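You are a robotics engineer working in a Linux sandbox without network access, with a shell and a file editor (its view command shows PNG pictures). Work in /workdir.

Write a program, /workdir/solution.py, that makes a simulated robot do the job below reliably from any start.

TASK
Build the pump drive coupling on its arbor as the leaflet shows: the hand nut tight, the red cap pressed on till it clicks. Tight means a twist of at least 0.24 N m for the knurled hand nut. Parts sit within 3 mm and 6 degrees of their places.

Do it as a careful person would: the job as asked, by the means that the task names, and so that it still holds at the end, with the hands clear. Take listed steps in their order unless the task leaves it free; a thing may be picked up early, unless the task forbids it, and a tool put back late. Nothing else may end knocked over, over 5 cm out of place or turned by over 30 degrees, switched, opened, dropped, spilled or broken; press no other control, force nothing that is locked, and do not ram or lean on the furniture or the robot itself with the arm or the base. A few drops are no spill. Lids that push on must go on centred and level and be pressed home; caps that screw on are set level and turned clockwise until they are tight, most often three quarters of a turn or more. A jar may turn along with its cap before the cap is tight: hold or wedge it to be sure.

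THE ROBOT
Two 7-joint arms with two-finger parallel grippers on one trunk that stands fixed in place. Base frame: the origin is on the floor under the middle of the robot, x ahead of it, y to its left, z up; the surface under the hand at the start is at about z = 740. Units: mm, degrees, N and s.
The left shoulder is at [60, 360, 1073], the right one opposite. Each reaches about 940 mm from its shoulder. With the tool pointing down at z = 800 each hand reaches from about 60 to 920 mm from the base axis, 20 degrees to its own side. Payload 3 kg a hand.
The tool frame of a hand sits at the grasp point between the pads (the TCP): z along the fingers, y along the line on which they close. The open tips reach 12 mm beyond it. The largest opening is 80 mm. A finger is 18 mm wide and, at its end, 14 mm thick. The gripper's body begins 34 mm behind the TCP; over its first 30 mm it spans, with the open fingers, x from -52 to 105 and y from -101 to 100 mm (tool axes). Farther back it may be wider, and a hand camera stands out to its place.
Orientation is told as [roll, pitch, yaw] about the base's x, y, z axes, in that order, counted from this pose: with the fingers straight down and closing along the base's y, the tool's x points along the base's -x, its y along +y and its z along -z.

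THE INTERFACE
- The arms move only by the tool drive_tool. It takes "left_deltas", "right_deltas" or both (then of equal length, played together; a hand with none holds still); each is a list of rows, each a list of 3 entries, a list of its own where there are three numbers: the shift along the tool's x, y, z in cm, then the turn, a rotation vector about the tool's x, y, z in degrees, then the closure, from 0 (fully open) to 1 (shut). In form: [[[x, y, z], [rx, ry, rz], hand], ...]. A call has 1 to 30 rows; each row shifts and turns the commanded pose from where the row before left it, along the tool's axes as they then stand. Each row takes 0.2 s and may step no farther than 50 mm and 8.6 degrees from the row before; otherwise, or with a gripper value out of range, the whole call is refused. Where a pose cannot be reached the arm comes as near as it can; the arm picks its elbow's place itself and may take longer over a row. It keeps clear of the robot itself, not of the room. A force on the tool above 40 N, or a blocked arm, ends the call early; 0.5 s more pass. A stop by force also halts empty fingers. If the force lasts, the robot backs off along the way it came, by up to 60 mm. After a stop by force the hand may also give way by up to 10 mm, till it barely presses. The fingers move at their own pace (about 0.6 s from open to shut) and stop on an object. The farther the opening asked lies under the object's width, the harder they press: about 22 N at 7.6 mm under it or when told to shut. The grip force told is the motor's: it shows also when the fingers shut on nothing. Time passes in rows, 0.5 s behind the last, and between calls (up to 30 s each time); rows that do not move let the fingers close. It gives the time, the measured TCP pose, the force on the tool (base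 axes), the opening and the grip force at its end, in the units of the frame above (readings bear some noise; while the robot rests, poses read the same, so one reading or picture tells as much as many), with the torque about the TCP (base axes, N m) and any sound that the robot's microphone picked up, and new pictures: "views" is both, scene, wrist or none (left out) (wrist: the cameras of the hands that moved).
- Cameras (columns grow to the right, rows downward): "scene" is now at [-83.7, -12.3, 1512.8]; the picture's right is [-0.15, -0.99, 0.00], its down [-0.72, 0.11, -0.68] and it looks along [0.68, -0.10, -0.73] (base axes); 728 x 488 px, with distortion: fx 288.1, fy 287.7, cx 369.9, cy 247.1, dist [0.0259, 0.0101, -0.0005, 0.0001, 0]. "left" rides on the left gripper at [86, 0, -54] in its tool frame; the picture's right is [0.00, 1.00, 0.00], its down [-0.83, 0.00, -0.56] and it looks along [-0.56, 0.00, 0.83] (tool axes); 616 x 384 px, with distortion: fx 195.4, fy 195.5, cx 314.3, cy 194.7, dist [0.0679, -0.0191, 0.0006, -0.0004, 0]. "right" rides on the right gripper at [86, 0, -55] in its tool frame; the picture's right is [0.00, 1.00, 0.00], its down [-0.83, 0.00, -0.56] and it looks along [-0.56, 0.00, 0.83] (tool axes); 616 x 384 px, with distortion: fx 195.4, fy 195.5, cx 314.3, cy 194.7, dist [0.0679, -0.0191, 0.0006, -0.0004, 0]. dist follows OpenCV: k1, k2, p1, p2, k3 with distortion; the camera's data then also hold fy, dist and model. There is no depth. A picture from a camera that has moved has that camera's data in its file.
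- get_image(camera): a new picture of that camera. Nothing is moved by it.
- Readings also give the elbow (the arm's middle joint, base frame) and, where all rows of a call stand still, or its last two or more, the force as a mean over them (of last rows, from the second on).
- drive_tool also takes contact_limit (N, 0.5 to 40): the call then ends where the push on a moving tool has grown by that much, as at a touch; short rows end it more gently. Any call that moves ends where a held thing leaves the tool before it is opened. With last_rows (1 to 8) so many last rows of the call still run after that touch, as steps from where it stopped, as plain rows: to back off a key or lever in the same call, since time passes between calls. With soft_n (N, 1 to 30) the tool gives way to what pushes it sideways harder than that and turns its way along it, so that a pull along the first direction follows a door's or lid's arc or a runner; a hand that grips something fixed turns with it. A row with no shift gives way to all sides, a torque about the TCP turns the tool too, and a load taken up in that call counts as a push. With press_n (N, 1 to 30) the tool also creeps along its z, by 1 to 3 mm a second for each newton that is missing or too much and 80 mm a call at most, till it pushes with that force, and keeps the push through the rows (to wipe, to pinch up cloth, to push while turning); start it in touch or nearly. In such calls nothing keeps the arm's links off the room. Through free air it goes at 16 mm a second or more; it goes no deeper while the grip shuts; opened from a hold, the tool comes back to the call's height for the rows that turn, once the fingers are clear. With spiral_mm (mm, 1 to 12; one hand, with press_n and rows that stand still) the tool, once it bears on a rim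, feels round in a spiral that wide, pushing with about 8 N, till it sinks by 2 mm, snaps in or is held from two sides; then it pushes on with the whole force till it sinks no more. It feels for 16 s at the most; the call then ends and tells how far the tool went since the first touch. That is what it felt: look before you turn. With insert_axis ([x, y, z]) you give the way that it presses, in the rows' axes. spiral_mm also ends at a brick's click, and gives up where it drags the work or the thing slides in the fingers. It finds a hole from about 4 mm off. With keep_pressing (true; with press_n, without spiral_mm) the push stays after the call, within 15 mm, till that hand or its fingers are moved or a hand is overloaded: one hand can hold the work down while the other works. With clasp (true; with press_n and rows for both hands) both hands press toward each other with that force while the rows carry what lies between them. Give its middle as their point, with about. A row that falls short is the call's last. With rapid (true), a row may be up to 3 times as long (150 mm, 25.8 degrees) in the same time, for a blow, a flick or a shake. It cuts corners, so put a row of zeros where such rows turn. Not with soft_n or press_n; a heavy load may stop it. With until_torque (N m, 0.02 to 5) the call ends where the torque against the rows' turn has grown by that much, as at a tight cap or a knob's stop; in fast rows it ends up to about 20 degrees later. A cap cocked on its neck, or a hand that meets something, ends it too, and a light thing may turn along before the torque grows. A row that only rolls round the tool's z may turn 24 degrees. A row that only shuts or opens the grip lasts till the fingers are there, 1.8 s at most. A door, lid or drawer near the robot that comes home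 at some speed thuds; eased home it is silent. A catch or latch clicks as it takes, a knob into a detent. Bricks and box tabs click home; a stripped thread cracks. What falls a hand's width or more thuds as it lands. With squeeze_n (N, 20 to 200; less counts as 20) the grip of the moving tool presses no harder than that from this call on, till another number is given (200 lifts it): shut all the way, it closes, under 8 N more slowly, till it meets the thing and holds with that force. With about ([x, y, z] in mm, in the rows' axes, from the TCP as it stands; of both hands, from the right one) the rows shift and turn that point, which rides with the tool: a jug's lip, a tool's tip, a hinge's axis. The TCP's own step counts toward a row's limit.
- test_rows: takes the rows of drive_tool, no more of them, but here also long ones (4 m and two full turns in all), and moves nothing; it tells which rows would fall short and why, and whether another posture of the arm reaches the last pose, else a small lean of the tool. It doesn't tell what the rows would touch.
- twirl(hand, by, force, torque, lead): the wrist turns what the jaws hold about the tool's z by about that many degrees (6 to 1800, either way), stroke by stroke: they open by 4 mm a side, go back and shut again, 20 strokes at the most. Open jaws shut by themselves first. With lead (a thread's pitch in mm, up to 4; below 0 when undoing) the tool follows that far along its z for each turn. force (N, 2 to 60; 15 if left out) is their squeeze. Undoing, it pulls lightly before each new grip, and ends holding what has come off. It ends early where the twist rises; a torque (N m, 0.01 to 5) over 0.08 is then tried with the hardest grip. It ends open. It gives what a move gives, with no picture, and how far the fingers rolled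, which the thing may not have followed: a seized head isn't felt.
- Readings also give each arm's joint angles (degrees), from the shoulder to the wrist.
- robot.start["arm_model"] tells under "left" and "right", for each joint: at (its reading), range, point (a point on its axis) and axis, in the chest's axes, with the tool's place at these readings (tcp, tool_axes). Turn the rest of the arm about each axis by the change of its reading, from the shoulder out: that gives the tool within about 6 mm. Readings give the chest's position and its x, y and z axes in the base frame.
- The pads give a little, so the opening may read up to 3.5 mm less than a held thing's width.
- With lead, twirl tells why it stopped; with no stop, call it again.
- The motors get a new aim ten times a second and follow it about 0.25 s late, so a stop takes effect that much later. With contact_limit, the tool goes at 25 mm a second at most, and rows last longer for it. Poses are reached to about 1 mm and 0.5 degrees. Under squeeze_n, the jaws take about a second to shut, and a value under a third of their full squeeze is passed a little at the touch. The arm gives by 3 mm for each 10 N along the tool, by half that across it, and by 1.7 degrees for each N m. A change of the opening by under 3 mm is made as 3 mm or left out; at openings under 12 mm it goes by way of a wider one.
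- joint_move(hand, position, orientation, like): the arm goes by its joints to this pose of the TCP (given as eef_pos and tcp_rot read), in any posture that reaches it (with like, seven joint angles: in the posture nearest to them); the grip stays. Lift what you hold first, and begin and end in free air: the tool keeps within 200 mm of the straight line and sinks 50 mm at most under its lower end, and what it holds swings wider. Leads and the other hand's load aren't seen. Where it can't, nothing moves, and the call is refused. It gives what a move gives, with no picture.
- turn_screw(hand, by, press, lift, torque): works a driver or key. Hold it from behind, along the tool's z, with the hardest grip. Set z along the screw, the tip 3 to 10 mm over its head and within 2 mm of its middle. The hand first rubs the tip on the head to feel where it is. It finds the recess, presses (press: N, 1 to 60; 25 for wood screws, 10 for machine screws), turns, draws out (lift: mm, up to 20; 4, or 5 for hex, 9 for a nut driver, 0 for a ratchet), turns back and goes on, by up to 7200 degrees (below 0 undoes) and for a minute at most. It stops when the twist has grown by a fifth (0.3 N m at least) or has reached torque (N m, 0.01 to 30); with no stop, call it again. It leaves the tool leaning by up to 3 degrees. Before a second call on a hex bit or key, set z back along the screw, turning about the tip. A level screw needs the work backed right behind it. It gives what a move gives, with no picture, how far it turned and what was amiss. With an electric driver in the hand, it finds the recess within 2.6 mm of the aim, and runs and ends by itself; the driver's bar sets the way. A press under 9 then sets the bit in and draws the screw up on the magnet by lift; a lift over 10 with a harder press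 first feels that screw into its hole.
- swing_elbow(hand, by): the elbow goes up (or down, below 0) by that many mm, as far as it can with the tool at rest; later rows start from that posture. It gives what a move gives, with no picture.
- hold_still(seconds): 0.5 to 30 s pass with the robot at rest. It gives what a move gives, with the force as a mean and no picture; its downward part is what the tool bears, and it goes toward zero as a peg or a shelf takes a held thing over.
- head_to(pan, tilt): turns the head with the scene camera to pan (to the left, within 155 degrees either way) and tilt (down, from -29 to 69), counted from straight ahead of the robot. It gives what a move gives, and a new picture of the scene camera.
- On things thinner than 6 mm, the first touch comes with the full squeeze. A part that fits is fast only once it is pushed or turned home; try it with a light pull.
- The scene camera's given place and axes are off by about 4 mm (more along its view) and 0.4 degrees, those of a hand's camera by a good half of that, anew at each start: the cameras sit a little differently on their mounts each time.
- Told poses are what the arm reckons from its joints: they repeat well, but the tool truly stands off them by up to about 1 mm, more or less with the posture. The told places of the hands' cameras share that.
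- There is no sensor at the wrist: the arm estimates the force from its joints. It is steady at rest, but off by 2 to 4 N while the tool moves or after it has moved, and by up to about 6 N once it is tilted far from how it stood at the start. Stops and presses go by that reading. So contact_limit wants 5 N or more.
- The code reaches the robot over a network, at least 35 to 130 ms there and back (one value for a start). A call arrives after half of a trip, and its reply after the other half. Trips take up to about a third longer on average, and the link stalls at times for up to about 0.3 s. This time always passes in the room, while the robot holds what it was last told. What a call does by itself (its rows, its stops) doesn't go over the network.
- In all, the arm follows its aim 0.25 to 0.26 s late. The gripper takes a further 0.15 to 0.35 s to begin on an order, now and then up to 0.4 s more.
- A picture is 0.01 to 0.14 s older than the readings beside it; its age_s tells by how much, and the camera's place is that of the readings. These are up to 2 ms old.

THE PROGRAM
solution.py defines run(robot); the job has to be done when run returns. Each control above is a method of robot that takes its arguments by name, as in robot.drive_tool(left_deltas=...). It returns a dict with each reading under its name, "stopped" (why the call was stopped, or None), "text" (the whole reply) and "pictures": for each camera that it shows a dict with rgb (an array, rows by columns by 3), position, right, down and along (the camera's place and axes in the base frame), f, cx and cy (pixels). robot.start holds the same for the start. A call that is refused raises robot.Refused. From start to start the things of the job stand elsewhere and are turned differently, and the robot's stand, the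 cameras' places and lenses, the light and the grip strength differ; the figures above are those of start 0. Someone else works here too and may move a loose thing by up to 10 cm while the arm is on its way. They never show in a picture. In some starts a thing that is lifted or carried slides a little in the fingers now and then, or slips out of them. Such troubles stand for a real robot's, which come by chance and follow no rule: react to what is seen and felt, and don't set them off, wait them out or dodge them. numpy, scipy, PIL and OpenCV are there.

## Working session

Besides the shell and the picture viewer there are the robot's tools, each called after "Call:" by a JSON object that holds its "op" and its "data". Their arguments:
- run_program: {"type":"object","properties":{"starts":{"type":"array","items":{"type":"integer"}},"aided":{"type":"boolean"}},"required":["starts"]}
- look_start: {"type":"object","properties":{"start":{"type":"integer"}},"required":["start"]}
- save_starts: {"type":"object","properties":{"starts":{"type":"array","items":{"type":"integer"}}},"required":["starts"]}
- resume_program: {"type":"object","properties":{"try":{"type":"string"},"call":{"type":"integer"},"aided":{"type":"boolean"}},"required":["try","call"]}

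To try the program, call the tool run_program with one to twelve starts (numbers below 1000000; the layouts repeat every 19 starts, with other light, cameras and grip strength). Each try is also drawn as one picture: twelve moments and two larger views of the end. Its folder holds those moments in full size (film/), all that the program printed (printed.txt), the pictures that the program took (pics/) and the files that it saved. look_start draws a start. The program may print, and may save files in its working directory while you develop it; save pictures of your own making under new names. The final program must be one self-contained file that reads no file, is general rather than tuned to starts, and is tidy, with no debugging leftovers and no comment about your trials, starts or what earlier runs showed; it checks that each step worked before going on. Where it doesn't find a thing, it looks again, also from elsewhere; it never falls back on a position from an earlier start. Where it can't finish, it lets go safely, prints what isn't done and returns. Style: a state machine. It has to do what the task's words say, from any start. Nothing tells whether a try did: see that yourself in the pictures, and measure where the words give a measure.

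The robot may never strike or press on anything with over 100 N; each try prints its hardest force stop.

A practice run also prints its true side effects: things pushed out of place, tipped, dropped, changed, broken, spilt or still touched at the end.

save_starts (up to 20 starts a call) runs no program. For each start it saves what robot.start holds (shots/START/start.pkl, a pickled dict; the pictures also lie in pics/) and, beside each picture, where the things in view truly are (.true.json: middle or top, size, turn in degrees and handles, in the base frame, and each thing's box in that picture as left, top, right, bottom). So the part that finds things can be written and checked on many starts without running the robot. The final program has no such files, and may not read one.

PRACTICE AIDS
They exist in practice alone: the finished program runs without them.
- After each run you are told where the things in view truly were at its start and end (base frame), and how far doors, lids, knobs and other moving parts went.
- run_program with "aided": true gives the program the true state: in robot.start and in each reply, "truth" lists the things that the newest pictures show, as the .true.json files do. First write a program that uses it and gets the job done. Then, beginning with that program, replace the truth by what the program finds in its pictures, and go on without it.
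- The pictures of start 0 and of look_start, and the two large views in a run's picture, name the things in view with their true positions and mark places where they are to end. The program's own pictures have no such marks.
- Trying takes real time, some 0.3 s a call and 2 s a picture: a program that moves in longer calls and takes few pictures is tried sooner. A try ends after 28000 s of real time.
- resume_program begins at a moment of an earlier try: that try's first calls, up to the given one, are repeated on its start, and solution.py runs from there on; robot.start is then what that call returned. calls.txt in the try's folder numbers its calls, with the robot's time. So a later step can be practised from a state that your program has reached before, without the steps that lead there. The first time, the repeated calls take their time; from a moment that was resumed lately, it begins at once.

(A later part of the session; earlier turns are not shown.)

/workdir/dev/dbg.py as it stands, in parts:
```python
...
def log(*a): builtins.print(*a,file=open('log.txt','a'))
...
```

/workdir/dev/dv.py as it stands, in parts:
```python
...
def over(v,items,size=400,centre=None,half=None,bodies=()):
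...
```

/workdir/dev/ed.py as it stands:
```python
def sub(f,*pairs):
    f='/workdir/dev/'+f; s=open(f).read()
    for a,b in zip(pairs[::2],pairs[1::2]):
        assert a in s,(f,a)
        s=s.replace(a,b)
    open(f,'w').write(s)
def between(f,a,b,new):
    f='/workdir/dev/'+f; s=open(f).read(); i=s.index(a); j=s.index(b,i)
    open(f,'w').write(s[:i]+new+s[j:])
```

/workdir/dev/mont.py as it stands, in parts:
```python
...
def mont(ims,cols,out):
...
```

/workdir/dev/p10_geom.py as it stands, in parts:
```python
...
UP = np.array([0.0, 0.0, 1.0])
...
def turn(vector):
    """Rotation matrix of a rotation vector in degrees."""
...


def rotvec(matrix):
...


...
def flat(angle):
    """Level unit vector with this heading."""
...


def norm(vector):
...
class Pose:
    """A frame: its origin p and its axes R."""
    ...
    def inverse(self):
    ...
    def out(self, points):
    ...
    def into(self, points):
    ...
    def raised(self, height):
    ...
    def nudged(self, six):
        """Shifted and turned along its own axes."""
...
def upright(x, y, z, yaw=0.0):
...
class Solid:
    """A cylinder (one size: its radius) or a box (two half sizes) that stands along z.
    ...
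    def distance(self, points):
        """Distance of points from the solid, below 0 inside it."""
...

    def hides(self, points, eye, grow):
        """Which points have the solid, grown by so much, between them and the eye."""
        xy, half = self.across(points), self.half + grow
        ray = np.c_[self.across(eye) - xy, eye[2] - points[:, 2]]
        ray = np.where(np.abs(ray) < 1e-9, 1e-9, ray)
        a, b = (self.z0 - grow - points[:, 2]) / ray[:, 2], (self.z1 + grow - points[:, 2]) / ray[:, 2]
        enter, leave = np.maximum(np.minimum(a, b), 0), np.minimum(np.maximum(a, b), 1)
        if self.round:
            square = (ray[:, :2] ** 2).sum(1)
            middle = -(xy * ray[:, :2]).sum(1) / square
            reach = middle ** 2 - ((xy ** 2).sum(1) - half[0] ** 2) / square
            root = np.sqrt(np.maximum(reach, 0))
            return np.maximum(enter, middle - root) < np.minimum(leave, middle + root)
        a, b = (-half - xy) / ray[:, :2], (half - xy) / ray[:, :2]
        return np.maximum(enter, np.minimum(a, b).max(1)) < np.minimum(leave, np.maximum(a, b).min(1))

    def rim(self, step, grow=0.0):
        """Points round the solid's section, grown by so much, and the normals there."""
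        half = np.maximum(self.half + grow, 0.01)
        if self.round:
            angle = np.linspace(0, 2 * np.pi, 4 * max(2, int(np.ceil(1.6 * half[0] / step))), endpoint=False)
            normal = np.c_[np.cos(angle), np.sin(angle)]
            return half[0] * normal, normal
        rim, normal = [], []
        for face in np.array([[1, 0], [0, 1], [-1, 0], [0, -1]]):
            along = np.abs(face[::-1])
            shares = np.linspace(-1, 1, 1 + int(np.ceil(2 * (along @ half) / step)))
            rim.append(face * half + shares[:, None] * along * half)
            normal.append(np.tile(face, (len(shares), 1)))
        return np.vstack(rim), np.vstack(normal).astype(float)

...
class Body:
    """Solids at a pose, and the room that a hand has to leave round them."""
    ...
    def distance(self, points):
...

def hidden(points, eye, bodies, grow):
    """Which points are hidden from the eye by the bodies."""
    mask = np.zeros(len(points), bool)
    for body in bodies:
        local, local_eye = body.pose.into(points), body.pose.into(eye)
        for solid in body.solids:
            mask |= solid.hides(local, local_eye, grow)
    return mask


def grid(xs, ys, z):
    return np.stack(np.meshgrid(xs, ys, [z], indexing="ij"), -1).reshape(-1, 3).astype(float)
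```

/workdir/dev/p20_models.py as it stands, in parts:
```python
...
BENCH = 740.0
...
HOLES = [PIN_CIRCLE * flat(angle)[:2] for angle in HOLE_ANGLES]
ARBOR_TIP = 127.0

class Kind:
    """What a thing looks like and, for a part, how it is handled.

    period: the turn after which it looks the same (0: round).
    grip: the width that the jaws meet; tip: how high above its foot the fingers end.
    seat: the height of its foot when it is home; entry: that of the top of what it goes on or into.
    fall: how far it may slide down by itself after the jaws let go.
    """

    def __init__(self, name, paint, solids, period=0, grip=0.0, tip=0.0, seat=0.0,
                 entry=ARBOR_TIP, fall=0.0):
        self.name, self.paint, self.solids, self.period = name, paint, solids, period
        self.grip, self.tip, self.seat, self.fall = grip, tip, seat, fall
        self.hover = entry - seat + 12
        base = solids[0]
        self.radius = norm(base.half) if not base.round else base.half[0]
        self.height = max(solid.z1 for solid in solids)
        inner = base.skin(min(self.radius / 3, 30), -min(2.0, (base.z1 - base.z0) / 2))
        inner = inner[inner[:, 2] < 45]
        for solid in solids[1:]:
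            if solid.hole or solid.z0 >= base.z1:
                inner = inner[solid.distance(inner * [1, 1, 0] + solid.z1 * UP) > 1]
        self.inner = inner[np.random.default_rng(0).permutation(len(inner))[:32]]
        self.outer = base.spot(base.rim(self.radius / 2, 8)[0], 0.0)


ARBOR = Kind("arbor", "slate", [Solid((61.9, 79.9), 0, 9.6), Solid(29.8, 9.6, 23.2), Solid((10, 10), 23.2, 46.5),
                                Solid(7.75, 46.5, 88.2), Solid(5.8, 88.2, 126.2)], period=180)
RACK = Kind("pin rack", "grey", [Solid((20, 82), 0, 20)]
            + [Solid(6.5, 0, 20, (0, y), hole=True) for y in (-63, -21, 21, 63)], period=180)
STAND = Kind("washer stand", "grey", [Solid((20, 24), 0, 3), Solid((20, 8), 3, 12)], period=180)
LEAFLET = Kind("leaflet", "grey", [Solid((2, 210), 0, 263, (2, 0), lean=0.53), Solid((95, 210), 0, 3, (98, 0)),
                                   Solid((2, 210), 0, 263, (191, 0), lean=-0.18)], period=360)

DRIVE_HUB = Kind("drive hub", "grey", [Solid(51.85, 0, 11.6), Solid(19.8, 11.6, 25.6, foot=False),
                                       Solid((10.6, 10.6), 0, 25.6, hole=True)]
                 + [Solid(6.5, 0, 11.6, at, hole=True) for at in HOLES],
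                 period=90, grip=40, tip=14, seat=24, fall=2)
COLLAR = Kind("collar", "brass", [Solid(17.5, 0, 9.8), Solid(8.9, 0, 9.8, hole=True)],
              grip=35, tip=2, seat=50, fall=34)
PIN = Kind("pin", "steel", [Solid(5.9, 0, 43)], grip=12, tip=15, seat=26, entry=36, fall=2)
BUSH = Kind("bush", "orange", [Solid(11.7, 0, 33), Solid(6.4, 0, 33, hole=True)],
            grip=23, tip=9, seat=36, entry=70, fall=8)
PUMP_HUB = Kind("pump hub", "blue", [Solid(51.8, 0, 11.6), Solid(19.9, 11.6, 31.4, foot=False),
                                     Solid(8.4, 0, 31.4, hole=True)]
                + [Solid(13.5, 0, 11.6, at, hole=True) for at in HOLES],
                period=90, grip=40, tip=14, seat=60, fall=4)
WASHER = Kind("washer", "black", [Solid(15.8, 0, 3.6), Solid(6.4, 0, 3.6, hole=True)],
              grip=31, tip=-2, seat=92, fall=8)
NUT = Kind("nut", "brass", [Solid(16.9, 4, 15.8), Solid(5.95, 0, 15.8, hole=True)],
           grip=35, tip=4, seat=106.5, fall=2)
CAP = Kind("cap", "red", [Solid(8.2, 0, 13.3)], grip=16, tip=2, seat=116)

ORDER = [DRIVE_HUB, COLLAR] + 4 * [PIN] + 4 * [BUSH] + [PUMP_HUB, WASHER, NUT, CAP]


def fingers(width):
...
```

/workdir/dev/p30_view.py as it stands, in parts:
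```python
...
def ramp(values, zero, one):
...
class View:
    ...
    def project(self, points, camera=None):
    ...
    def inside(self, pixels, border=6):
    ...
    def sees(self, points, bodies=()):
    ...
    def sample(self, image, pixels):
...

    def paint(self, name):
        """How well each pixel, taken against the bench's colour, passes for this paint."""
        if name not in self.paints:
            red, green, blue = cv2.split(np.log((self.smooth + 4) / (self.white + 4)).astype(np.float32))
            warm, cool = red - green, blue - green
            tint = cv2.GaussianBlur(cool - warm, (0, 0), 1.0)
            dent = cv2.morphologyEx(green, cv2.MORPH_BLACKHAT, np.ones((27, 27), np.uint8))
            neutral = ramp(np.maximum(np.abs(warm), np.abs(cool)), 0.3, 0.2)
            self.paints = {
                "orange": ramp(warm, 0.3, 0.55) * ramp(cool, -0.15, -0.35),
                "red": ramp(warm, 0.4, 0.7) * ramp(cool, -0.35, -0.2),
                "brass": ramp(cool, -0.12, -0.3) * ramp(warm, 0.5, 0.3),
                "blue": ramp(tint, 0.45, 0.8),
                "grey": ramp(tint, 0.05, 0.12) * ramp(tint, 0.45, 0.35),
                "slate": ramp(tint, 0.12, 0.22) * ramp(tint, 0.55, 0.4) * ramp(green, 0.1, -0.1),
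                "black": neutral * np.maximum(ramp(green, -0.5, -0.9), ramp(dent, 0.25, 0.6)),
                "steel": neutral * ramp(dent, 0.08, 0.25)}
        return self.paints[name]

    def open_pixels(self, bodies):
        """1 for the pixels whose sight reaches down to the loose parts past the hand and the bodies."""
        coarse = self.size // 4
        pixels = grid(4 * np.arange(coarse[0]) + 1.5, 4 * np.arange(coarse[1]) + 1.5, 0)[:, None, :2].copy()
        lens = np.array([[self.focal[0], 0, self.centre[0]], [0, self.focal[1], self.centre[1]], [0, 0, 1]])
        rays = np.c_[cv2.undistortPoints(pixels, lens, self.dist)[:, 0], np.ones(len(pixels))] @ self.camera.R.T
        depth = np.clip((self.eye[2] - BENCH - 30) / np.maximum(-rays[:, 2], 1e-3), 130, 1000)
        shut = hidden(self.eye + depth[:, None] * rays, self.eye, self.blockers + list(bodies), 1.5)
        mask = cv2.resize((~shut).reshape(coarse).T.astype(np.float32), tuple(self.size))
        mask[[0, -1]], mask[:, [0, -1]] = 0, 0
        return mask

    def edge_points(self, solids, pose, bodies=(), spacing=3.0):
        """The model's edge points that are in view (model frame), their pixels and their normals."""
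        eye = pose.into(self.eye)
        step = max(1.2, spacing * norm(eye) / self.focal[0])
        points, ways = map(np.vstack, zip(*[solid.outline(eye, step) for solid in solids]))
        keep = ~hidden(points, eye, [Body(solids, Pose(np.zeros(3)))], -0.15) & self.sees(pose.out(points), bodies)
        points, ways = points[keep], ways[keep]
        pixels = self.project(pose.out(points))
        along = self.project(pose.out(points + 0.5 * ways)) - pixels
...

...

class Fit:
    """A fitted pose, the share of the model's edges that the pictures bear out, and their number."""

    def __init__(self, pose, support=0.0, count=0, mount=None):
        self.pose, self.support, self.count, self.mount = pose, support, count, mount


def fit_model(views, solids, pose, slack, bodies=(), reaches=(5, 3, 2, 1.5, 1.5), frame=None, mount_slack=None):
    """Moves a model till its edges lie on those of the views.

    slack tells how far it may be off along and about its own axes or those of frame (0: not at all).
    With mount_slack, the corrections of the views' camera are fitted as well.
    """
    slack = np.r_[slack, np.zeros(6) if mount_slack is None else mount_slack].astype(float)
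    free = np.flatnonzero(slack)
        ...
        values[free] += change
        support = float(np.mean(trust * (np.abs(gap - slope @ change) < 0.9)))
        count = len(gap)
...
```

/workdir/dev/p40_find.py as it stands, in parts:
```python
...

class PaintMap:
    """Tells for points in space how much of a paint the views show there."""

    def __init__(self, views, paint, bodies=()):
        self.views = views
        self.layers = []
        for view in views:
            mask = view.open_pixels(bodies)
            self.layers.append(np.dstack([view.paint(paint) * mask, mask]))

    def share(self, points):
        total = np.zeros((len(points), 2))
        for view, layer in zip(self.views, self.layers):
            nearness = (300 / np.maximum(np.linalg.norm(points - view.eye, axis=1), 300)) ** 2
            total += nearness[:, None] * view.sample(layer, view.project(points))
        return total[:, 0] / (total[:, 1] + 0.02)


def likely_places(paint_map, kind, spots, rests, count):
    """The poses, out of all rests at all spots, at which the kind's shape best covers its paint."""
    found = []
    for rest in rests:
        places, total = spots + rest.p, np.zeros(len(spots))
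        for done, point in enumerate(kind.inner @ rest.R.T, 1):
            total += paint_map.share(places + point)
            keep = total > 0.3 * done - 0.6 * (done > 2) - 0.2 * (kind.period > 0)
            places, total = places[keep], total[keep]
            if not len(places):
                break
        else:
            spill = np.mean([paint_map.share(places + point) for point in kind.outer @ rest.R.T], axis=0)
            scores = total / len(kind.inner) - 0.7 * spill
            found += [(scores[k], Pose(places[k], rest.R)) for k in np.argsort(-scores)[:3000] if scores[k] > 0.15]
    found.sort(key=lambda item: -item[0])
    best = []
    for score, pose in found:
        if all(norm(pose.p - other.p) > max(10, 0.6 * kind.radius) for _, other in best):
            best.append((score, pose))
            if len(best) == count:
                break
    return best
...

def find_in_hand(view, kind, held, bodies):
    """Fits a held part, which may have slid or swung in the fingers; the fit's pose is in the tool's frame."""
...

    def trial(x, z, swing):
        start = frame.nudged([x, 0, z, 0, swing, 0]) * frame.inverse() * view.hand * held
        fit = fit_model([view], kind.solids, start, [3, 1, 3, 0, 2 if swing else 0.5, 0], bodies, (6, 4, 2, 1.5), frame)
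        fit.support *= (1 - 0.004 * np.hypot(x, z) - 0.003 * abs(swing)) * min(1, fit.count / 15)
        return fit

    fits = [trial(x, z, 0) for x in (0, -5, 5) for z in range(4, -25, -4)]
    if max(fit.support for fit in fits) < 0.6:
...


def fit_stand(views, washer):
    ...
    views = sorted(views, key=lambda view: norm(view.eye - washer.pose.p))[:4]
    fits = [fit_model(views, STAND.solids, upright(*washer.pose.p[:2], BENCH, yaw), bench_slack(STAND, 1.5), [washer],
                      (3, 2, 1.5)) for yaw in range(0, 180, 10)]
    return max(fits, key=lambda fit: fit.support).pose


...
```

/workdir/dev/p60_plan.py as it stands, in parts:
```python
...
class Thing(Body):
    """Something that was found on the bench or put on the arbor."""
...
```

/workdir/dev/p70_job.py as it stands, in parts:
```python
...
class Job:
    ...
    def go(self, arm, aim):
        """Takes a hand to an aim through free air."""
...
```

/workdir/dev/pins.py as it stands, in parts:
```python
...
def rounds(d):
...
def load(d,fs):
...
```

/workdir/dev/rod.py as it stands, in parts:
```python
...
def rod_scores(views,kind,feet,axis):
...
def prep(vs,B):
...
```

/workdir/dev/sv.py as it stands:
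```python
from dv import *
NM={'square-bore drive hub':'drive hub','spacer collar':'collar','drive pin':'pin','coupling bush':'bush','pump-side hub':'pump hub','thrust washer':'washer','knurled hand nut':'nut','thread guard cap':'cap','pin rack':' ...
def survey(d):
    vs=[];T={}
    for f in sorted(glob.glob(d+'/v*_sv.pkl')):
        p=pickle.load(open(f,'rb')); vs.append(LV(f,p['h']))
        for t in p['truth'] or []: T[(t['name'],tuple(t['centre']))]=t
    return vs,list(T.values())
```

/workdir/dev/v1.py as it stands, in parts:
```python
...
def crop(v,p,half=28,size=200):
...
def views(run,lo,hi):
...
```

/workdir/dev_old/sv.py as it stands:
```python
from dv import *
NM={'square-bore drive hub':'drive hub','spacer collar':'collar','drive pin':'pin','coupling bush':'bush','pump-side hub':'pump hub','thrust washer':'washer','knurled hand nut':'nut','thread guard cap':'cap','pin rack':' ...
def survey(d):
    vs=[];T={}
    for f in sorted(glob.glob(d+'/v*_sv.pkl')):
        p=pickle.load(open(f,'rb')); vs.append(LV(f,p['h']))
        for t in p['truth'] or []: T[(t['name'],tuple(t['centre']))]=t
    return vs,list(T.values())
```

```bash
cd /workdir/dev; cat > rod2.py <<'E'
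from rod import *
for d in ['../runs/018_start9','../runs/018_start14','../runs/018_start18']:
    for k,fs in enumerate(rounds(d)[1:5]):
        vs,A,B,loose=load(d,fs); pins=[t for t in loose if t.kind is PIN and t.t['tilt']>5]; B+=[t for t in loose if t not in pins]
        t0=time.time(); prep(vs,B)
        spots=grid(np.arange(280,1020,2.5),np.arange(A[1]-600,A[1]+540,2.5),BENCH+6)
        for b in B: spots=spots[b.distance(spots)>3+b.margin]
        tot=np.zeros((len(spots),2))
        for v in vs:
            m=v.JM[...,3]; e=ramp(np.sqrt(cv2.dilate(v.J[...,0]+v.J[...,2],np.ones((9,9)))),0.04,0.12)
            tot+=((250/np.maximum(np.linalg.norm(spots-v.eye,axis=1),250))**2)[:,None]*v.sample(np.dstack([e*m,m]).astype(np.float32),v.project(spots))
        n0=len(spots); spots=spots[tot[:,0]/(tot[:,1]+.1)>0.6]
        hs=np.arange(0,180,10); S=np.array([rod_scores(vs,PIN,spots-21.5*flat(h),flat(h)) for h in hs]); s=S.max(0); best=[]
        for i in np.argsort(-s)[:3000]:
            if all(norm(spots[i]-spots[j])>15 for j in best): best.append(i)
            if len(best)==6: break
        lab=[(min([norm(spots[i]-p.t['centre']) for p in pins],default=99),s[i],i) for i in best]
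        print(d[8:],k,n0,len(spots),len(pins),' '.join(f"{'*' if e<6 else ''}{x:.2f}"+(f'({e:.0f})' if 3<e<25 else '')+(str(spots[i][:2]) if e>25 and x>.55 else '') for e,x,i in lab),round(time.time()-t0,1),flush=True)
E
OMP_NUM_THREADS=1 python3 rod2.py; cat > v3.py <<'E'
from v1 import *
ims=[]
for f in sorted(glob.glob('../runs/017_start5/v3[2-9]*.pkl')):
    d=pickle.load(open(f,'rb')); v=LV(f,d['h'],d.get('mount'))
    for t in d['truth'] or []:
        if 'cap' in t['name'] and t['tilt']>5 and norm(v.eye-t['centre'])<260: ims.append(crop(v,t['centre'],24,160)); print(f[-14:],t)
for f in sorted(glob.glob('../runs/018_start4/v*.pkl')):
    d=pickle.load(open(f,'rb')); v=LV(f,d['h'],d.get('mount'))
    for t in d['truth'] or []:
        if 'bush' in t['name'] and t['tilt']>5 and norm(v.eye-t['centre'])<240 and len(ims)<16: ims.append(crop(v,t['centre'],36,160))
mont(ims,8,'/tmp/a.png')
E
OMP_NUM_THREADS=1 python3 v3.py | cut -c1-250
```

```text
018_start9 0 111347 10327 1 *0.63 0.48(18) 0.45 0.45 0.45 0.44 2.4
018_start9 1 111469 9958 1 *0.60 0.48(16) 0.46 0.46 0.45 0.44 2.3
018_start9 2 111469 8451 1 *0.64 0.51(16) 0.49 0.47 0.45 0.44 2.4
018_start9 3 111469 10020 1 *0.64 0.53 0.52(16) 0.51 0.51 0.50 2.4
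018_start14 0 112531 9745 1 *0.61(4) 0.44 0.44 0.43 0.43 0.42 2.3
018_start14 1 112589 9772 1 0.62(7) 0.46(9) 0.43 0.43 0.43 0.42 2.2
018_start14 2 112589 8955 1 0.54(6) 0.49(9) 0.47 0.46 0.45 0.43 2.6
018_start14 3 112707 9652 1 *0.63 0.44 0.43 0.43 0.42 0.42 2.3
018_start18 0 113539 11167 0 0.52 0.47 0.45 0.44 0.44 0.44 2.3
018_start18 1 113965 10250 0 0.52 0.48 0.48 0.45 0.45 0.45 2.1
018_start18 2 113965 8554 0 0.48 0.48 0.48 0.47 0.46 0.46 2.4
018_start18 3 113965 10840 0 0.56[617.5  47.5] 0.51 0.50 0.50 0.50 0.50 2.5
t5/v350_l_.pkl {'name': 'thread guard cap', 'centre': [757.0, 56.0, 748.0], 'size': [16.0, 17.0, 14.0], 'yaw': 177.0, 'tilt': 90, 'foot_top_z': [740.0, 756.0]}
t5/v352_l_.pkl {'name': 'thread guard cap', 'centre': [757.0, 56.0, 748.0], 'size': [16.0, 17.0, 14.0], 'yaw': 177.0, 'tilt': 90, 'foot_top_z': [740.0, 756.0]}
58_l_align.pkl {'name': 'thread guard cap', 'centre': [636.0, -12.0, 887.0], 'size': [16.0, 17.0, 14.0], 'yaw': -170.0, 'tilt': 90, 'foot_top_z': [878.0, 896.0]}
t5/v373_l_.pkl {'name': 'thread guard cap', 'centre': [658.0, 9.0, 818.0], 'size': [16.0, 17.0, 14.0], 'yaw': 13.0, 'tilt': 90, 'foot_top_z': [806.0, 830.0]}
```

View /tmp/a.png

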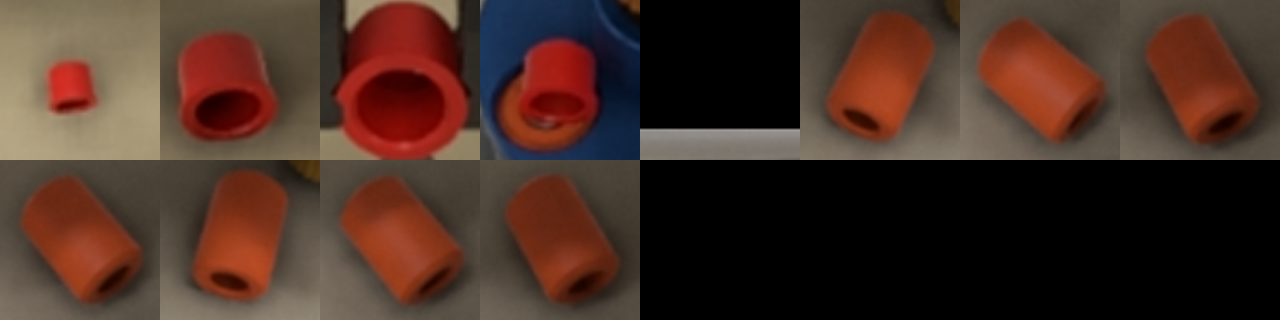

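```bash
cd /workdir; rm -rf dev_018; mkdir dev_018; cp dev/p[0-9][0-9]_*.py dev/dbg.py dev_018/; cd dev; python3 - <<'E'
from ed import *
# ---- geometry
between('p10_geom.py','    def hides(self, points, eye, grow):','    def rim(self','''    def blocks(self, points, eye, grow):
        """How far the sight from the eye to each point gets, as a share of the way, past the solid grown by so much."""
        xy, half = self.across(points), self.half + grow
        ray = np.c_[self.across(eye) - xy, eye[2] - points[:, 2]]
        ray = np.where(np.abs(ray) < 1e-9, 1e-9, ray)
        a, b = (self.z0 - grow - points[:, 2]) / ray[:, 2], (self.z1 + grow - points[:, 2]) / ray[:, 2]
        enter, leave = np.maximum(np.minimum(a, b), 0), np.minimum(np.maximum(a, b), 1)
        if self.round:
            square = (ray[:, :2] ** 2).sum(1)
            middle = -(xy * ray[:, :2]).sum(1) / square
            root = np.sqrt(np.maximum(middle ** 2 - ((xy ** 2).sum(1) - half[0] ** 2) / square, 0))
            enter, leave = np.maximum(enter, middle - root), np.minimum(leave, middle + root)
        else:
            a, b = (-half - xy) / ray[:, :2], (half - xy) / ray[:, :2]
            enter, leave = np.maximum(enter, np.minimum(a, b).max(1)), np.minimum(leave, np.maximum(a, b).min(1))
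        return np.where(enter < leave, 1 - leave, 1.0)

''')
between('p10_geom.py','def hidden(points','def grid(','''def sight(points, eye, bodies, grow):
    """How far the sight from the eye to each point gets past the bodies, as a share of the way."""
    share = np.ones(len(points))
    for body in bodies:
        local, local_eye = body.pose.into(points), body.pose.into(eye)
        for solid in body.solids:
            share = np.minimum(share, solid.blocks(local, local_eye, grow))
    return share


def hidden(points, eye, bodies, grow):
    return sight(points, eye, bodies, grow) < 1


''')
sub('p10_geom.py','def grid(xs','''def cheapest_first(options, *checks):
    """Yields (cost, option) pairs from the cheapest up. Each check adds to a cost, and runs only when it has to."""
    queue = [(cost, k, 0, option) for k, (cost, option) in enumerate(options) if cost < np.inf]
    heapq.heapify(queue)
    while queue:
        cost, k, done, option = heapq.heappop(queue)
        if done == len(checks):
            yield cost, option
            continue
        cost += checks[done](option)
        if cost < np.inf:
            heapq.heappush(queue, (cost, k, done + 1, option))


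def grid(xs''')

# ---- models
between('p20_models.py','class Kind:','        base = solids[0]','''class Kind:
    """What a thing looks like and, for a part, how it is handled.

    period: the turn after which it looks the same (0: round).
    leans: the angles of its axis at which it may come to rest; flips: both its ends are alike.
    grip: the width that the jaws meet; tips: how high above its foot the fingers may end, the best first.
    seat: the height of its foot when it is home; entry: that of the top of what it goes on or into.
    fall: how far it may slide down by itself after the jaws let go.
    """

    def __init__(self, name, paint, solids, period=0, leans=(0,), flips=False, grip=0.0, tips=(), seat=0.0,
                 entry=ARBOR_TIP, fall=0.0):
        self.name, self.paint, self.solids, self.period = name, paint, solids, period
        self.leans, self.flips = leans, flips
        self.grip, self.tips, self.seat, self.fall = grip, tips, seat, fall
        self.hover = entry - seat + 12
''')
sub('p20_models.py','''self.radius / 2, 8)[0], 0.0)
''','''self.radius / 2, 8)[0], 0.0)

    def middle(self, pose):
        return pose.out(self.height / 2 * UP)

    def reversed(self, pose):
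        """The same place, taken up end for end."""
        return pose * Pose(self.height * UP, turn([180, 0, 0]))

    def depth(self, lean):
        """How far it reaches below its middle when its axis leans by so much."""
        return np.abs(flat(lean)) @ [self.height / 2, self.radius, 0]

    def resting(self, lean=0.0, yaw=0.0):
        """Its pose at rest on the origin."""
        axes = turn([0, 0, yaw]) @ turn([0, lean, 0])
        return Pose(self.depth(lean) * UP - self.height / 2 * axes[:, 2], axes)
''')
between('p20_models.py','DRIVE_HUB = Kind','ORDER =','''DRIVE_HUB = Kind("drive hub", "grey", [Solid(51.85, 0, 11.6), Solid(19.8, 11.6, 25.6, foot=False),
                                       Solid((10.6, 10.6), 0, 25.6, hole=True)]
                 + [Solid(6.5, 0, 11.6, at, hole=True) for at in HOLES],
                 period=90, grip=40, tips=(14,), seat=24, fall=2)
COLLAR = Kind("collar", "brass", [Solid(17.5, 0, 9.8), Solid(8.9, 0, 9.8, hole=True)],
              leans=(0, 90), flips=True, grip=35, tips=(2,), seat=50, fall=34)
PIN = Kind("pin", "edges", [Solid(5.9, 0, 43)],
           leans=(0, 90), flips=True, grip=12, tips=(15, 28), seat=26, entry=36, fall=2)
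BUSH = Kind("bush", "orange", [Solid(11.7, 0, 33), Solid(6.4, 0, 33, hole=True)],
            leans=(0, 90), flips=True, grip=23, tips=(9, 18), seat=36, entry=70, fall=8)
PUMP_HUB = Kind("pump hub", "blue", [Solid(51.8, 0, 11.6), Solid(19.9, 11.6, 31.4, foot=False),
                                     Solid(8.4, 0, 31.4, hole=True)]
                + [Solid(13.5, 0, 11.6, at, hole=True) for at in HOLES],
                period=90, grip=40, tips=(14, 19), seat=60, fall=4)
WASHER = Kind("washer", "black", [Solid(15.8, 0, 3.6), Solid(6.4, 0, 3.6, hole=True)],
              grip=31, tips=(-2, 1.2), seat=92, fall=8)
NUT = Kind("nut", "brass", [Solid(16.9, 4, 15.8), Solid(5.95, 0, 15.8, hole=True)],
           leans=(0, 90), grip=35, tips=(4,), seat=106.5, fall=2)
CAP = Kind("cap", "red", [Solid(8.2, 0, 13.3), Solid(5.8, 0, 11, hole=True)],
           leans=(0, 90, 180), grip=16, tips=(2,), seat=116)

''')

# ---- view
sub('p30_view.py','''                "black": neutral * np.maximum(ramp(green, -0.5, -0.9), ramp(dent, 0.25, 0.6)),
                "steel": neutral * ramp(dent, 0.08, 0.25)}
''','''                "black": neutral * np.maximum(ramp(green, -0.5, -0.9), ramp(dent, 0.25, 0.6)),
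                "edges": ramp(np.sqrt(cv2.dilate(self.slopes[..., ::2].sum(2), np.ones((13, 13)))), 0.04, 0.12)}
''','''    def paint(self, name):''','''    @functools.cached_property
    def slopes(self):
        """The products xx, xy and yy of the picture's gradients."""
        x, y = (cv2.Sobel(np.log(self.smooth + 20), cv2.CV_32F, *order) / 4 for order in ((1, 0), (0, 1)))
        return cv2.GaussianBlur(np.dstack([(x * x).sum(2), (x * y).sum(2), (y * y).sum(2)]), (0, 0), 0.8)

    def paint(self, name):''',
'''        support = float(np.mean(trust * (np.abs(gap - slope @ change) < 0.9)))''',
'''        support = float(np.mean(ramp(contrast, 0.02, 0.08) * (np.abs(gap - slope @ change) < 0.9)))''')
between('p30_view.py','    def open_pixels','    def edge_points','''    def depths(self, bodies):
        """How far each pixel's sight gets past the hand and the bodies; 0 on the picture's border."""
        coarse = self.size // 4
        pixels = grid(4 * np.arange(coarse[0]) + 1.5, 4 * np.arange(coarse[1]) + 1.5, 0)[:, None, :2].copy()
        lens = np.array([[self.focal[0], 0, self.centre[0]], [0, self.focal[1], self.centre[1]], [0, 0, 1]])
        rays = np.c_[cv2.undistortPoints(pixels, lens, self.dist)[:, 0], np.ones(len(pixels))] @ self.camera.R.T
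        ends = self.eye + 1000 * rays / np.linalg.norm(rays, axis=1, keepdims=True)
        depth = 1000 * sight(ends, self.eye, self.blockers + list(bodies), 1.5).reshape(coarse).T
        depth = cv2.resize(depth.astype(np.float32), tuple(self.size), interpolation=cv2.INTER_NEAREST)
        depth[[0, -1]], depth[:, [0, -1]] = 0, 0
        return depth

''')
between('p30_view.py','class Fit:','def fit_model','''class Fit:
    """A fitted pose, the share of the model's edges that the pictures bear out, and their number."""

    def __init__(self, pose, support=0.0, count=0, mount=None):
        self.pose, self.support, self.count, self.mount = pose, support, count, mount

    @property
    def merit(self):
        """What decides between two readings of the same thing."""
        return self.count * (self.support - 0.4)


''')

# ---- find
between('p40_find.py','class PaintMap:','def find_in_hand','''class PaintMap:
    """Tells for points in space how much of a paint the views show there."""

    def __init__(self, views, paint, bodies=()):
        self.views = views
        self.layers = [np.dstack([view.paint(paint), view.depths(bodies)]).astype(np.float32) for view in views]

    def share(self, points):
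        total, weights = np.zeros(len(points)), 0.02
        for view, layer in zip(self.views, self.layers):
            paint, depth = view.sample(layer, view.project(points)).T
            distance = np.linalg.norm(points - view.eye, axis=1)
            weight = (distance < depth + 4) * (300 / np.maximum(distance, 300)) ** 2
            total, weights = total + weight * paint, weights + weight
        return total / weights

    def cover(self, kind, places, axes):
        """Those of the places at which the kind's shape covers its paint, and how well it does."""
        total = np.zeros(len(places))
        for done, point in enumerate(kind.inner @ axes.T, 1):
            total += self.share(places + point)
            keep = total > 0.3 * done - 0.6 * (done > 2) - 0.2 * (kind.period > 0)
            places, total = places[keep], total[keep]
            if not len(places):
                return places, total
        spill = np.mean([self.share(places + point) for point in kind.outer @ axes.T], axis=0)
        return places, total / len(kind.inner) - 0.7 * spill

    def match(self, kind, pose):
        return np.sqrt(self.share(pose.out(kind.inner)).mean())


class RodMap(PaintMap):
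    """The same for a bright rod, which mirrors what is round it and shows only by its edges."""

    def cover(self, kind, places, axes):
        axis, total = kind.height * axes[:, 2], np.zeros((len(places), 2))
        busy = self.share(places + axis / 2) > 0.5
        for view, layer in zip(self.views, self.layers):
            seen = np.flatnonzero(busy & view.inside(view.project(places + axis / 2)))
            if len(seen):
                total[seen] += self.edges(view, layer, places[seen], axis, kind.radius)
        return places, total[:, 0] / (total[:, 1] + 0.25)

    @staticmethod
    def edges(view, layer, feet, axis, radius):
        """How plain the sides and ends of rods are in one view, times that view's weight, and the weight."""
        def plainness(pixels, x, y):
            xx, xy, yy = np.moveaxis(view.sample(view.slopes, pixels), -1, 0)
            across = np.clip(xx * x * x + 2 * xy * x * y + yy * y * y, 0, xx + yy)
            return ramp(np.sqrt(across) - np.sqrt(xx + yy - across), 0.01, 0.1)

        ray = feet + axis / 2 - view.eye
        distance, side = np.linalg.norm(ray, axis=1), np.cross(axis, ray)
        weight = np.linalg.norm(side, axis=1) / (distance * norm(axis)) * (250 / np.maximum(distance, 250)) ** 2
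        side *= radius / (np.linalg.norm(side, axis=1, keepdims=True) + 1e-9)
        sides = 1.0
        for line in (feet - side, feet + side):
            start, way = view.project(line), view.project(line + axis) - view.project(line)
            pixels = start + np.array([0.15, 0.4, 0.65, 0.9])[:, None, None] * way
            x, y = way.T / (np.linalg.norm(way, axis=1) + 1e-9)
            sides = sides * plainness(pixels, -y, x).mean(0)
            weight = weight * (distance < view.sample(layer, pixels)[..., 1] + 10).mean(0)
        far = np.cross(side, axis / norm(axis)) * np.sign(ray @ axis)[:, None]
        ends = 0.6 * plainness(view.project(feet + axis + far), x, y) + 0.4 * plainness(view.project(feet - far), x, y)
        return np.c_[weight * np.cbrt(sides * (ends + 0.05)), weight]

    def match(self, kind, pose):
        near = pose.p + grid([-2, 0, 2], [-2, 0, 2], 0)
        return float(ramp(self.cover(kind, near, pose.R)[1].max(), 0.2, 0.5))


def likely_places(paint_map, kind, spots, rests, count):
    """The poses, out of all rests at all spots, that suit the kind best."""
    found = []
    for rest in rests:
        places, scores = paint_map.cover(kind, spots + rest.p, rest.R)
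        found += [(scores[k], Pose(places[k], rest.R)) for k in np.argsort(-scores)[:1000] if scores[k] > 0.15]
    best = []
    for _, pose in sorted(found, key=lambda two: -two[0]):
        if all(norm(kind.middle(pose) - kind.middle(other)) > max(10, 0.6 * kind.radius) for other in best):
            best.append(pose)
            if len(best) == count:
                break
    return best


def lean_of(pose):
    """The angle of a thing's axis, to the nearest right angle."""
    return 90 * int(round(np.degrees(np.arccos(np.clip(pose.R[2, 2], -1, 1))) / 90))


def fit_at_rest(views, kind, pose, bodies=(), shift=5.0, **options):
    """Fits a thing that can only shift and turn on what it rests on."""
    slack = [shift, shift, 0.3, 0, 0, 6.0 * (kind.period > 0 or lean_of(pose) == 90)]
    return fit_model(views, kind.solids, pose, slack, bodies, frame=Pose(kind.middle(pose)), **options)


def examine(views, kind, pose, bodies=()):
    """Fits a thing near this pose in the four views that show it best, each by itself."""
    counts = [len(np.unique(view.edge_points(kind.solids[:1 + 9 * (kind.period > 0)], pose, bodies)[1] // 4, axis=0))
              for view in views]
    chosen = [views[k] for k in np.argsort(counts)[::-1][:4] if counts[k] >= max(7, 0.55 * max(counts))]
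    if not chosen:
        return Fit(pose)
    if kind.period:
        nudges = [[0, 0, 0, 0, 0, yaw] for yaw in range(-40, 50, 10)] if kind.period == 90 else \\
                 [[x, y, 0, 0, 0, 0] for x in (-8, 0, 8) for y in (-42, -8, 0, 8, 42)]
        trials = [fit_at_rest(chosen[:1], kind, pose.nudged(nudge), bodies) for nudge in nudges]
        pose = max(trials, key=lambda fit: fit.support).pose
    fits = [fit_at_rest([view], kind, pose, bodies) for view in chosen]
    weights = np.array([fit.support ** 2 * fit.count + 1e-6 for fit in fits])
    changes = [np.r_[pose.into(fit.pose.p), rotvec(pose.R.T @ fit.pose.R)] for fit in fits]
    return Fit(pose.nudged(np.average(changes, axis=0, weights=weights)),
               np.average([fit.support for fit in fits], weights=[fit.count + 1 for fit in fits]),
               sum(fit.count for fit in fits))


def free_spots(area, step, bodies, climb=False):
    """Spots in an area (x0, x1, y0, y1) that the bodies leave free; with climb also those on top of them."""
    spots = grid(np.arange(area[0], area[1], step), np.arange(area[2], area[3], step), BENCH)
    for body, solid in [(body, solid) for body in bodies for solid in body.solids if climb and not lean_of(body.pose)]:
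        tops = body.pose.into(spots) * [1, 1, 0] + solid.z1 * UP
        under = solid.distance(tops) <= 0
        spots[under, 2] = np.maximum(spots[under, 2], body.pose.p[2] + solid.z1)
    for body in bodies:
        spots = spots[body.distance(spots + 6 * UP) > 2 + body.margin]
    return spots


def find(views, kind, spots, rests, bodies=(), tries=3):
    """Fits of this kind, the best first. rests: lists of poses on the origin, one for each lean."""
    paint_map = (RodMap if kind.paint == "edges" else PaintMap)(views, kind.paint, bodies)
    poses = [pose for alike in rests for pose in likely_places(paint_map, kind, spots, alike, tries)]
    poses += [kind.reversed(pose) for pose in poses if lean_of(pose) == 90 and not kind.flips]
    fits = [examine(views, kind, pose, bodies) for pose in poses]
    for fit in fits:
        fit.support *= paint_map.match(kind, fit.pose)
    apart = []
    for fit in sorted(fits, key=lambda fit: -fit.merit):
        if fit.support > 0.2 and all(Body(kind.solids, other.pose).distance(fit.pose.out(kind.inner)).min() > 0
                                     for other in apart):
            apart.append(fit)
    return sorted(apart, key=lambda fit: -fit.support)


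def turned(kind, yaws, lean=0):
    return [kind.resting(lean, yaw) for yaw in yaws]


''')
between('p40_find.py','    def trial(x, z, swing):','    fits = [trial','''    def trial(x, z, swing):
        start = frame.nudged([x, 0, z, 0, swing, 0]) * frame.inverse() * view.hand * held
        fit = fit_model([view], kind.solids, start, [1.5, 1, 3, 0, 2 if swing else 0.5, 0], bodies, (6, 4, 2, 1.5), frame)
        fit.support *= (1 - 0.02 * abs(x) - 0.003 * (abs(z) + abs(swing))) * min(1, fit.count / 15)
        return fit

''')
between('p40_find.py','    fits = [fit_model(views, STAND','    return max(fits','''    fits = [fit_at_rest(views, STAND, upright(*washer.pose.p[:2], BENCH, yaw), [washer], 1.5, reaches=(3, 2, 1.5))
            for yaw in range(0, 180, 10)]
''')
E
cat > fs.py <<'E'
from pins import *
import time
def stock(vs,A,B,want,fallen):
    B=list(B); area=(280,1020,A[1]-600,A[1]+540); out=[]
    for kind in want:
        n=want[kind]; f=kind in fallen
        rests=[turned(kind,range(0,180,15 if kind is not PIN else 10) if lean==90 or kind.period==180 else [0],lean) for lean in (kind.leans if f else [0])]
        if kind is WASHER: rests=[[rests[0][0].raised(12)]]
        r=find(vs,kind,free_spots(area,3 if kind.radius<40 else 6,B,f),rests,B,3+n+2*(kind is PIN))
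        out.append((kind,r))
        if kind not in (COLLAR,NUT): B+=[Thing(kind,x.pose) for x in r[:n]]
    return out
if __name__=='__main__':
  for d in sorted(glob.glob('../runs/'+sys.argv[1])):
    for k,fs in list(enumerate(rounds(d)))[int(sys.argv[2]):int(sys.argv[3])]:
        vs,A,B,loose=load(d,fs); t0=time.time()
        racks=[b for b in B if getattr(b,'kind',0) is RACK]; B=[b for b in B if getattr(b,'kind',0) not in (RACK,STAND)]; loose+=racks
        want={kd:sum(t.kind is kd for t in loose) for kd in (RACK,DRIVE_HUB,PUMP_HUB,BUSH,CAP,COLLAR,NUT,WASHER,PIN)}; want={a:b for a,b in want.items() if b}
        s=[]
        for kind,r in stock(vs,A,B,want,(BUSH,CAP,PIN,COLLAR,NUT) if len(sys.argv)>4 else ()):
            T=[t.t for t in loose if t.kind is kind]; q=[]
            for j,x in enumerate(r[:want[kind]+1]):
                t=min(T,key=lambda t:norm(t['centre']-kind.middle(x.pose))); e=norm(t['centre']-kind.middle(x.pose)); ok=e<5.5 and abs(t['tilt']-lean_of(x.pose))<20
                if j<want[kind] and (not ok or x.support<.6 or t['tilt']>20): q.append(f"{'' if ok else 'BAD'}{x.support:.2f}/e{e:.0f}/l{lean_of(x.pose)}")
                elif j>=want[kind] and x.support>.4: q.append(f'(x{x.support:.2f} l{lean_of(x.pose)})')
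            if len(r)<want[kind]: q.append('MISS')
            if q: s.append(kind.name+' '+' '.join(q))
        print(d[8:],k,' | '.join(s),round(time.time()-t0),flush=True)
E
(OMP_NUM_THREADS=1 python3 fs.py '018*' 0 2 all > /tmp/o1.txt 2>&1 &  OMP_NUM_THREADS=1 python3 fs.py '01[23]*' 0 1 > /tmp/o2.txt 2>&1; wait); cat /tmp/o1.txt /tmp/o2.txt
```

```text
Still running in the background as job /tmp/bash_jobs.1000/313762ddf428 (pid 4182).
```

```bash
cat /tmp/o1.txt /tmp/o2.txt
```

```text
/workdir/dev/p40_find.py:29: RuntimeWarning: invalid value encountered in divide
  return places, total / len(kind.inner) - 0.7 * spill
018_start10 0 cap MISS | collar (x0.47 l90) | nut (x0.66 l0) | pin (x0.61 l90) 47
018_start11 0 cap MISS | collar (x0.64 l0) | nut (x0.71 l0) | pin (x0.74 l90) 46
018_start11 1 cap MISS | pin (x0.64 l90) 43
018_start12 0 cap MISS | collar (x0.59 l0) | nut (x0.74 l0) | pin (x0.71 l90) 44
018_start13 0 cap MISS | collar (x0.52 l0) | nut (x0.72 l0) | pin (x0.67 l90) 46
018_start13 1 pin rack BAD0.31/e745/l0 | cap MISS | pin (x0.75 l0) 42
018_start14 0 cap MISS | collar (x0.53 l0) | nut (x0.70 l0) | pin (x0.69 l90) 42
018_start14 1 cap MISS | pin 0.66/e2/l90 (x0.61 l90) 44
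018_start16 0 cap MISS | collar (x0.56 l0) | nut (x0.70 l0) | pin (x0.57 l90) 48
018_start17 0 cap MISS | collar (x0.68 l0) | nut (x0.66 l0) | pin (x0.51 l90) 46
018_start17 1 cap MISS 29
018_start18 0 cap MISS | collar (x0.56 l0) | nut (x0.70 l0) | pin (x0.64 l90) 44
018_start18 1 bush BAD0.78/e6/l0 | cap MISS | collar (x0.63 l0) | nut BAD0.81/e535/l0 (x0.80 l0) | pin (x0.57 l0) 43
/workdir/dev/p40_find.py:29: RuntimeWarning: invalid value encountered in divide
  return places, total / len(kind.inner) - 0.7 * spill
012_start19 0 cap MISS | collar (x0.62 l0) | nut (x0.56 l0) 13
012_start20 0 cap MISS | collar (x0.56 l0) | nut (x0.71 l0) 13
012_start21 0 pump hub 0.46/e1/l0 | cap MISS | collar (x0.56 l0) | nut (x0.68 l0) 12
012_start22 0 cap MISS | collar (x0.52 l0) | nut (x0.62 l0) 13
012_start23 0 cap MISS | collar (x0.55 l0) | nut (x0.73 l0) 13
012_start24 0 cap MISS | collar (x0.62 l0) | nut (x0.49 l0) 13
012_start25 0 cap MISS | collar (x0.69 l0) | nut (x0.55 l0) | pin (x0.41 l0) 13
012_start26 0 cap MISS | collar (x0.53 l0) | nut (x0.64 l0) | pin (x0.61 l0) 12
012_start27 0 cap MISS | collar (x0.64 l0) | nut (x0.44 l0) | pin (x0.52 l0) 12
012_start28 0 cap MISS | collar (x0.67 l0) | nut (x0.60 l0) 11
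013_start29 0 cap MISS | collar (x0.51 l0) | nut BAD0.75/e442/l0 (x0.68 l0) 12
013_start30 0 cap MISS | collar (x0.64 l0) | nut (x0.64 l0) 11
013_start31 0 bush BAD0.78/e6/l0 | cap MISS | collar (x0.70 l0) | nut (x0.55 l0) | washer (x0.45 l0) 12
013_start32 0 pin rack 0.50/e3/l0 | drive hub 0.55/e1/l0 | bush BAD0.84/e6/l0 BAD0.84/e6/l0 BAD0.76/e7/l0 | cap MISS | collar (x0.59 l0) | nut (x0.42 l0) 11
013_start33 0 cap MISS | collar BAD0.71/e6/l0 (x0.55 l0) | nut (x0.56 l0) 12
013_start34 0 bush 0.59/e3/l0 | cap MISS | collar (x0.64 l0) | nut (x0.53 l0) | pin (x0.44 l0) 12
013_start35 0 cap MISS | collar (x0.65 l0) | nut (x0.68 l0) 13
013_start36 0 cap MISS | collar (x0.61 l0) | nut (x0.57 l0) 12
013_start37 0 cap MISS | collar (x0.57 l0) | nut (x0.68 l0) 13
```

```bash
cd /workdir/dev; python3 - <<'E'
from ed import *
sub('p20_models.py','if solid.hole or solid.z0 >= base.z1:','if solid.z1 >= base.z1 and (solid.hole or solid.z0 >= base.z1):')
E
cat > fs2.py <<'E'
from fs import *
from v1 import crop
import cProfile,pstats
ims=[]
for d,k in (('../runs/018_start11',0),('../runs/018_start12',0),('../runs/018_start13',1),('../runs/018_start14',1),('../runs/018_start18',1),('../runs/018_start9',1)):
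    vs,A,B,loose=load(d,rounds(d)[k]); B+=[t for t in loose if t.kind is not PIN]
    pr=cProfile.Profile(); pr.enable()
    r=stock(vs,A,B,{PIN:4},(PIN,))[0][1]; pr.disable()
    for x in r:
        c=PIN.middle(x.pose); e=min(norm(c-t.t['centre']) for t in loose if t.kind is PIN)
        print(d[-8:],np.round(c-A),lean_of(x.pose),round(x.support,2),x.count,round(e))
        if e>6 and x.support>.45:
            v=min([v for v in vs if v.sees(c[None],B)[0]],key=lambda v:norm(v.eye-c)); ims.append(over(v,[(PIN.solids,x.pose)],160,half=30,bodies=B))
pstats.Stats(pr).sort_stats('cumtime').print_stats(14)
mont(ims,8,'/tmp/a.png')
E
OMP_NUM_THREADS=1 python3 fs2.py | grep -v '^$' | cut -c1-150
```

```text
_start11 [109. -24.  21.] 0 0.94 115 1
_start11 [-164.  184.   21.] 0 0.9 90 1
_start11 [-155.  136.   21.] 0 0.9 94 1
_start11 [ 71. -13.  22.] 0 0.83 111 2
_start11 [-48. 189.  17.] 90 0.57 50 118
_start11 [  82. -199.   17.] 90 0.54 50 177
_start11 [ 74. 316.  26.] 90 0.51 65 273
_start11 [ 91. 172.   6.] 90 0.48 55 188Traceback (most recent call last):
  File "/workdir/dev/fs2.py", line 13, in <module>
    v=min([v for v in vs if v.sees(c[None],B)[0]],key=lambda v:norm(v.eye-c)); ims.append(over(v,[(PIN.solids,x.pose)],160,half=30,bodies=B))
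ValueError: min() iterable argument is empty
```

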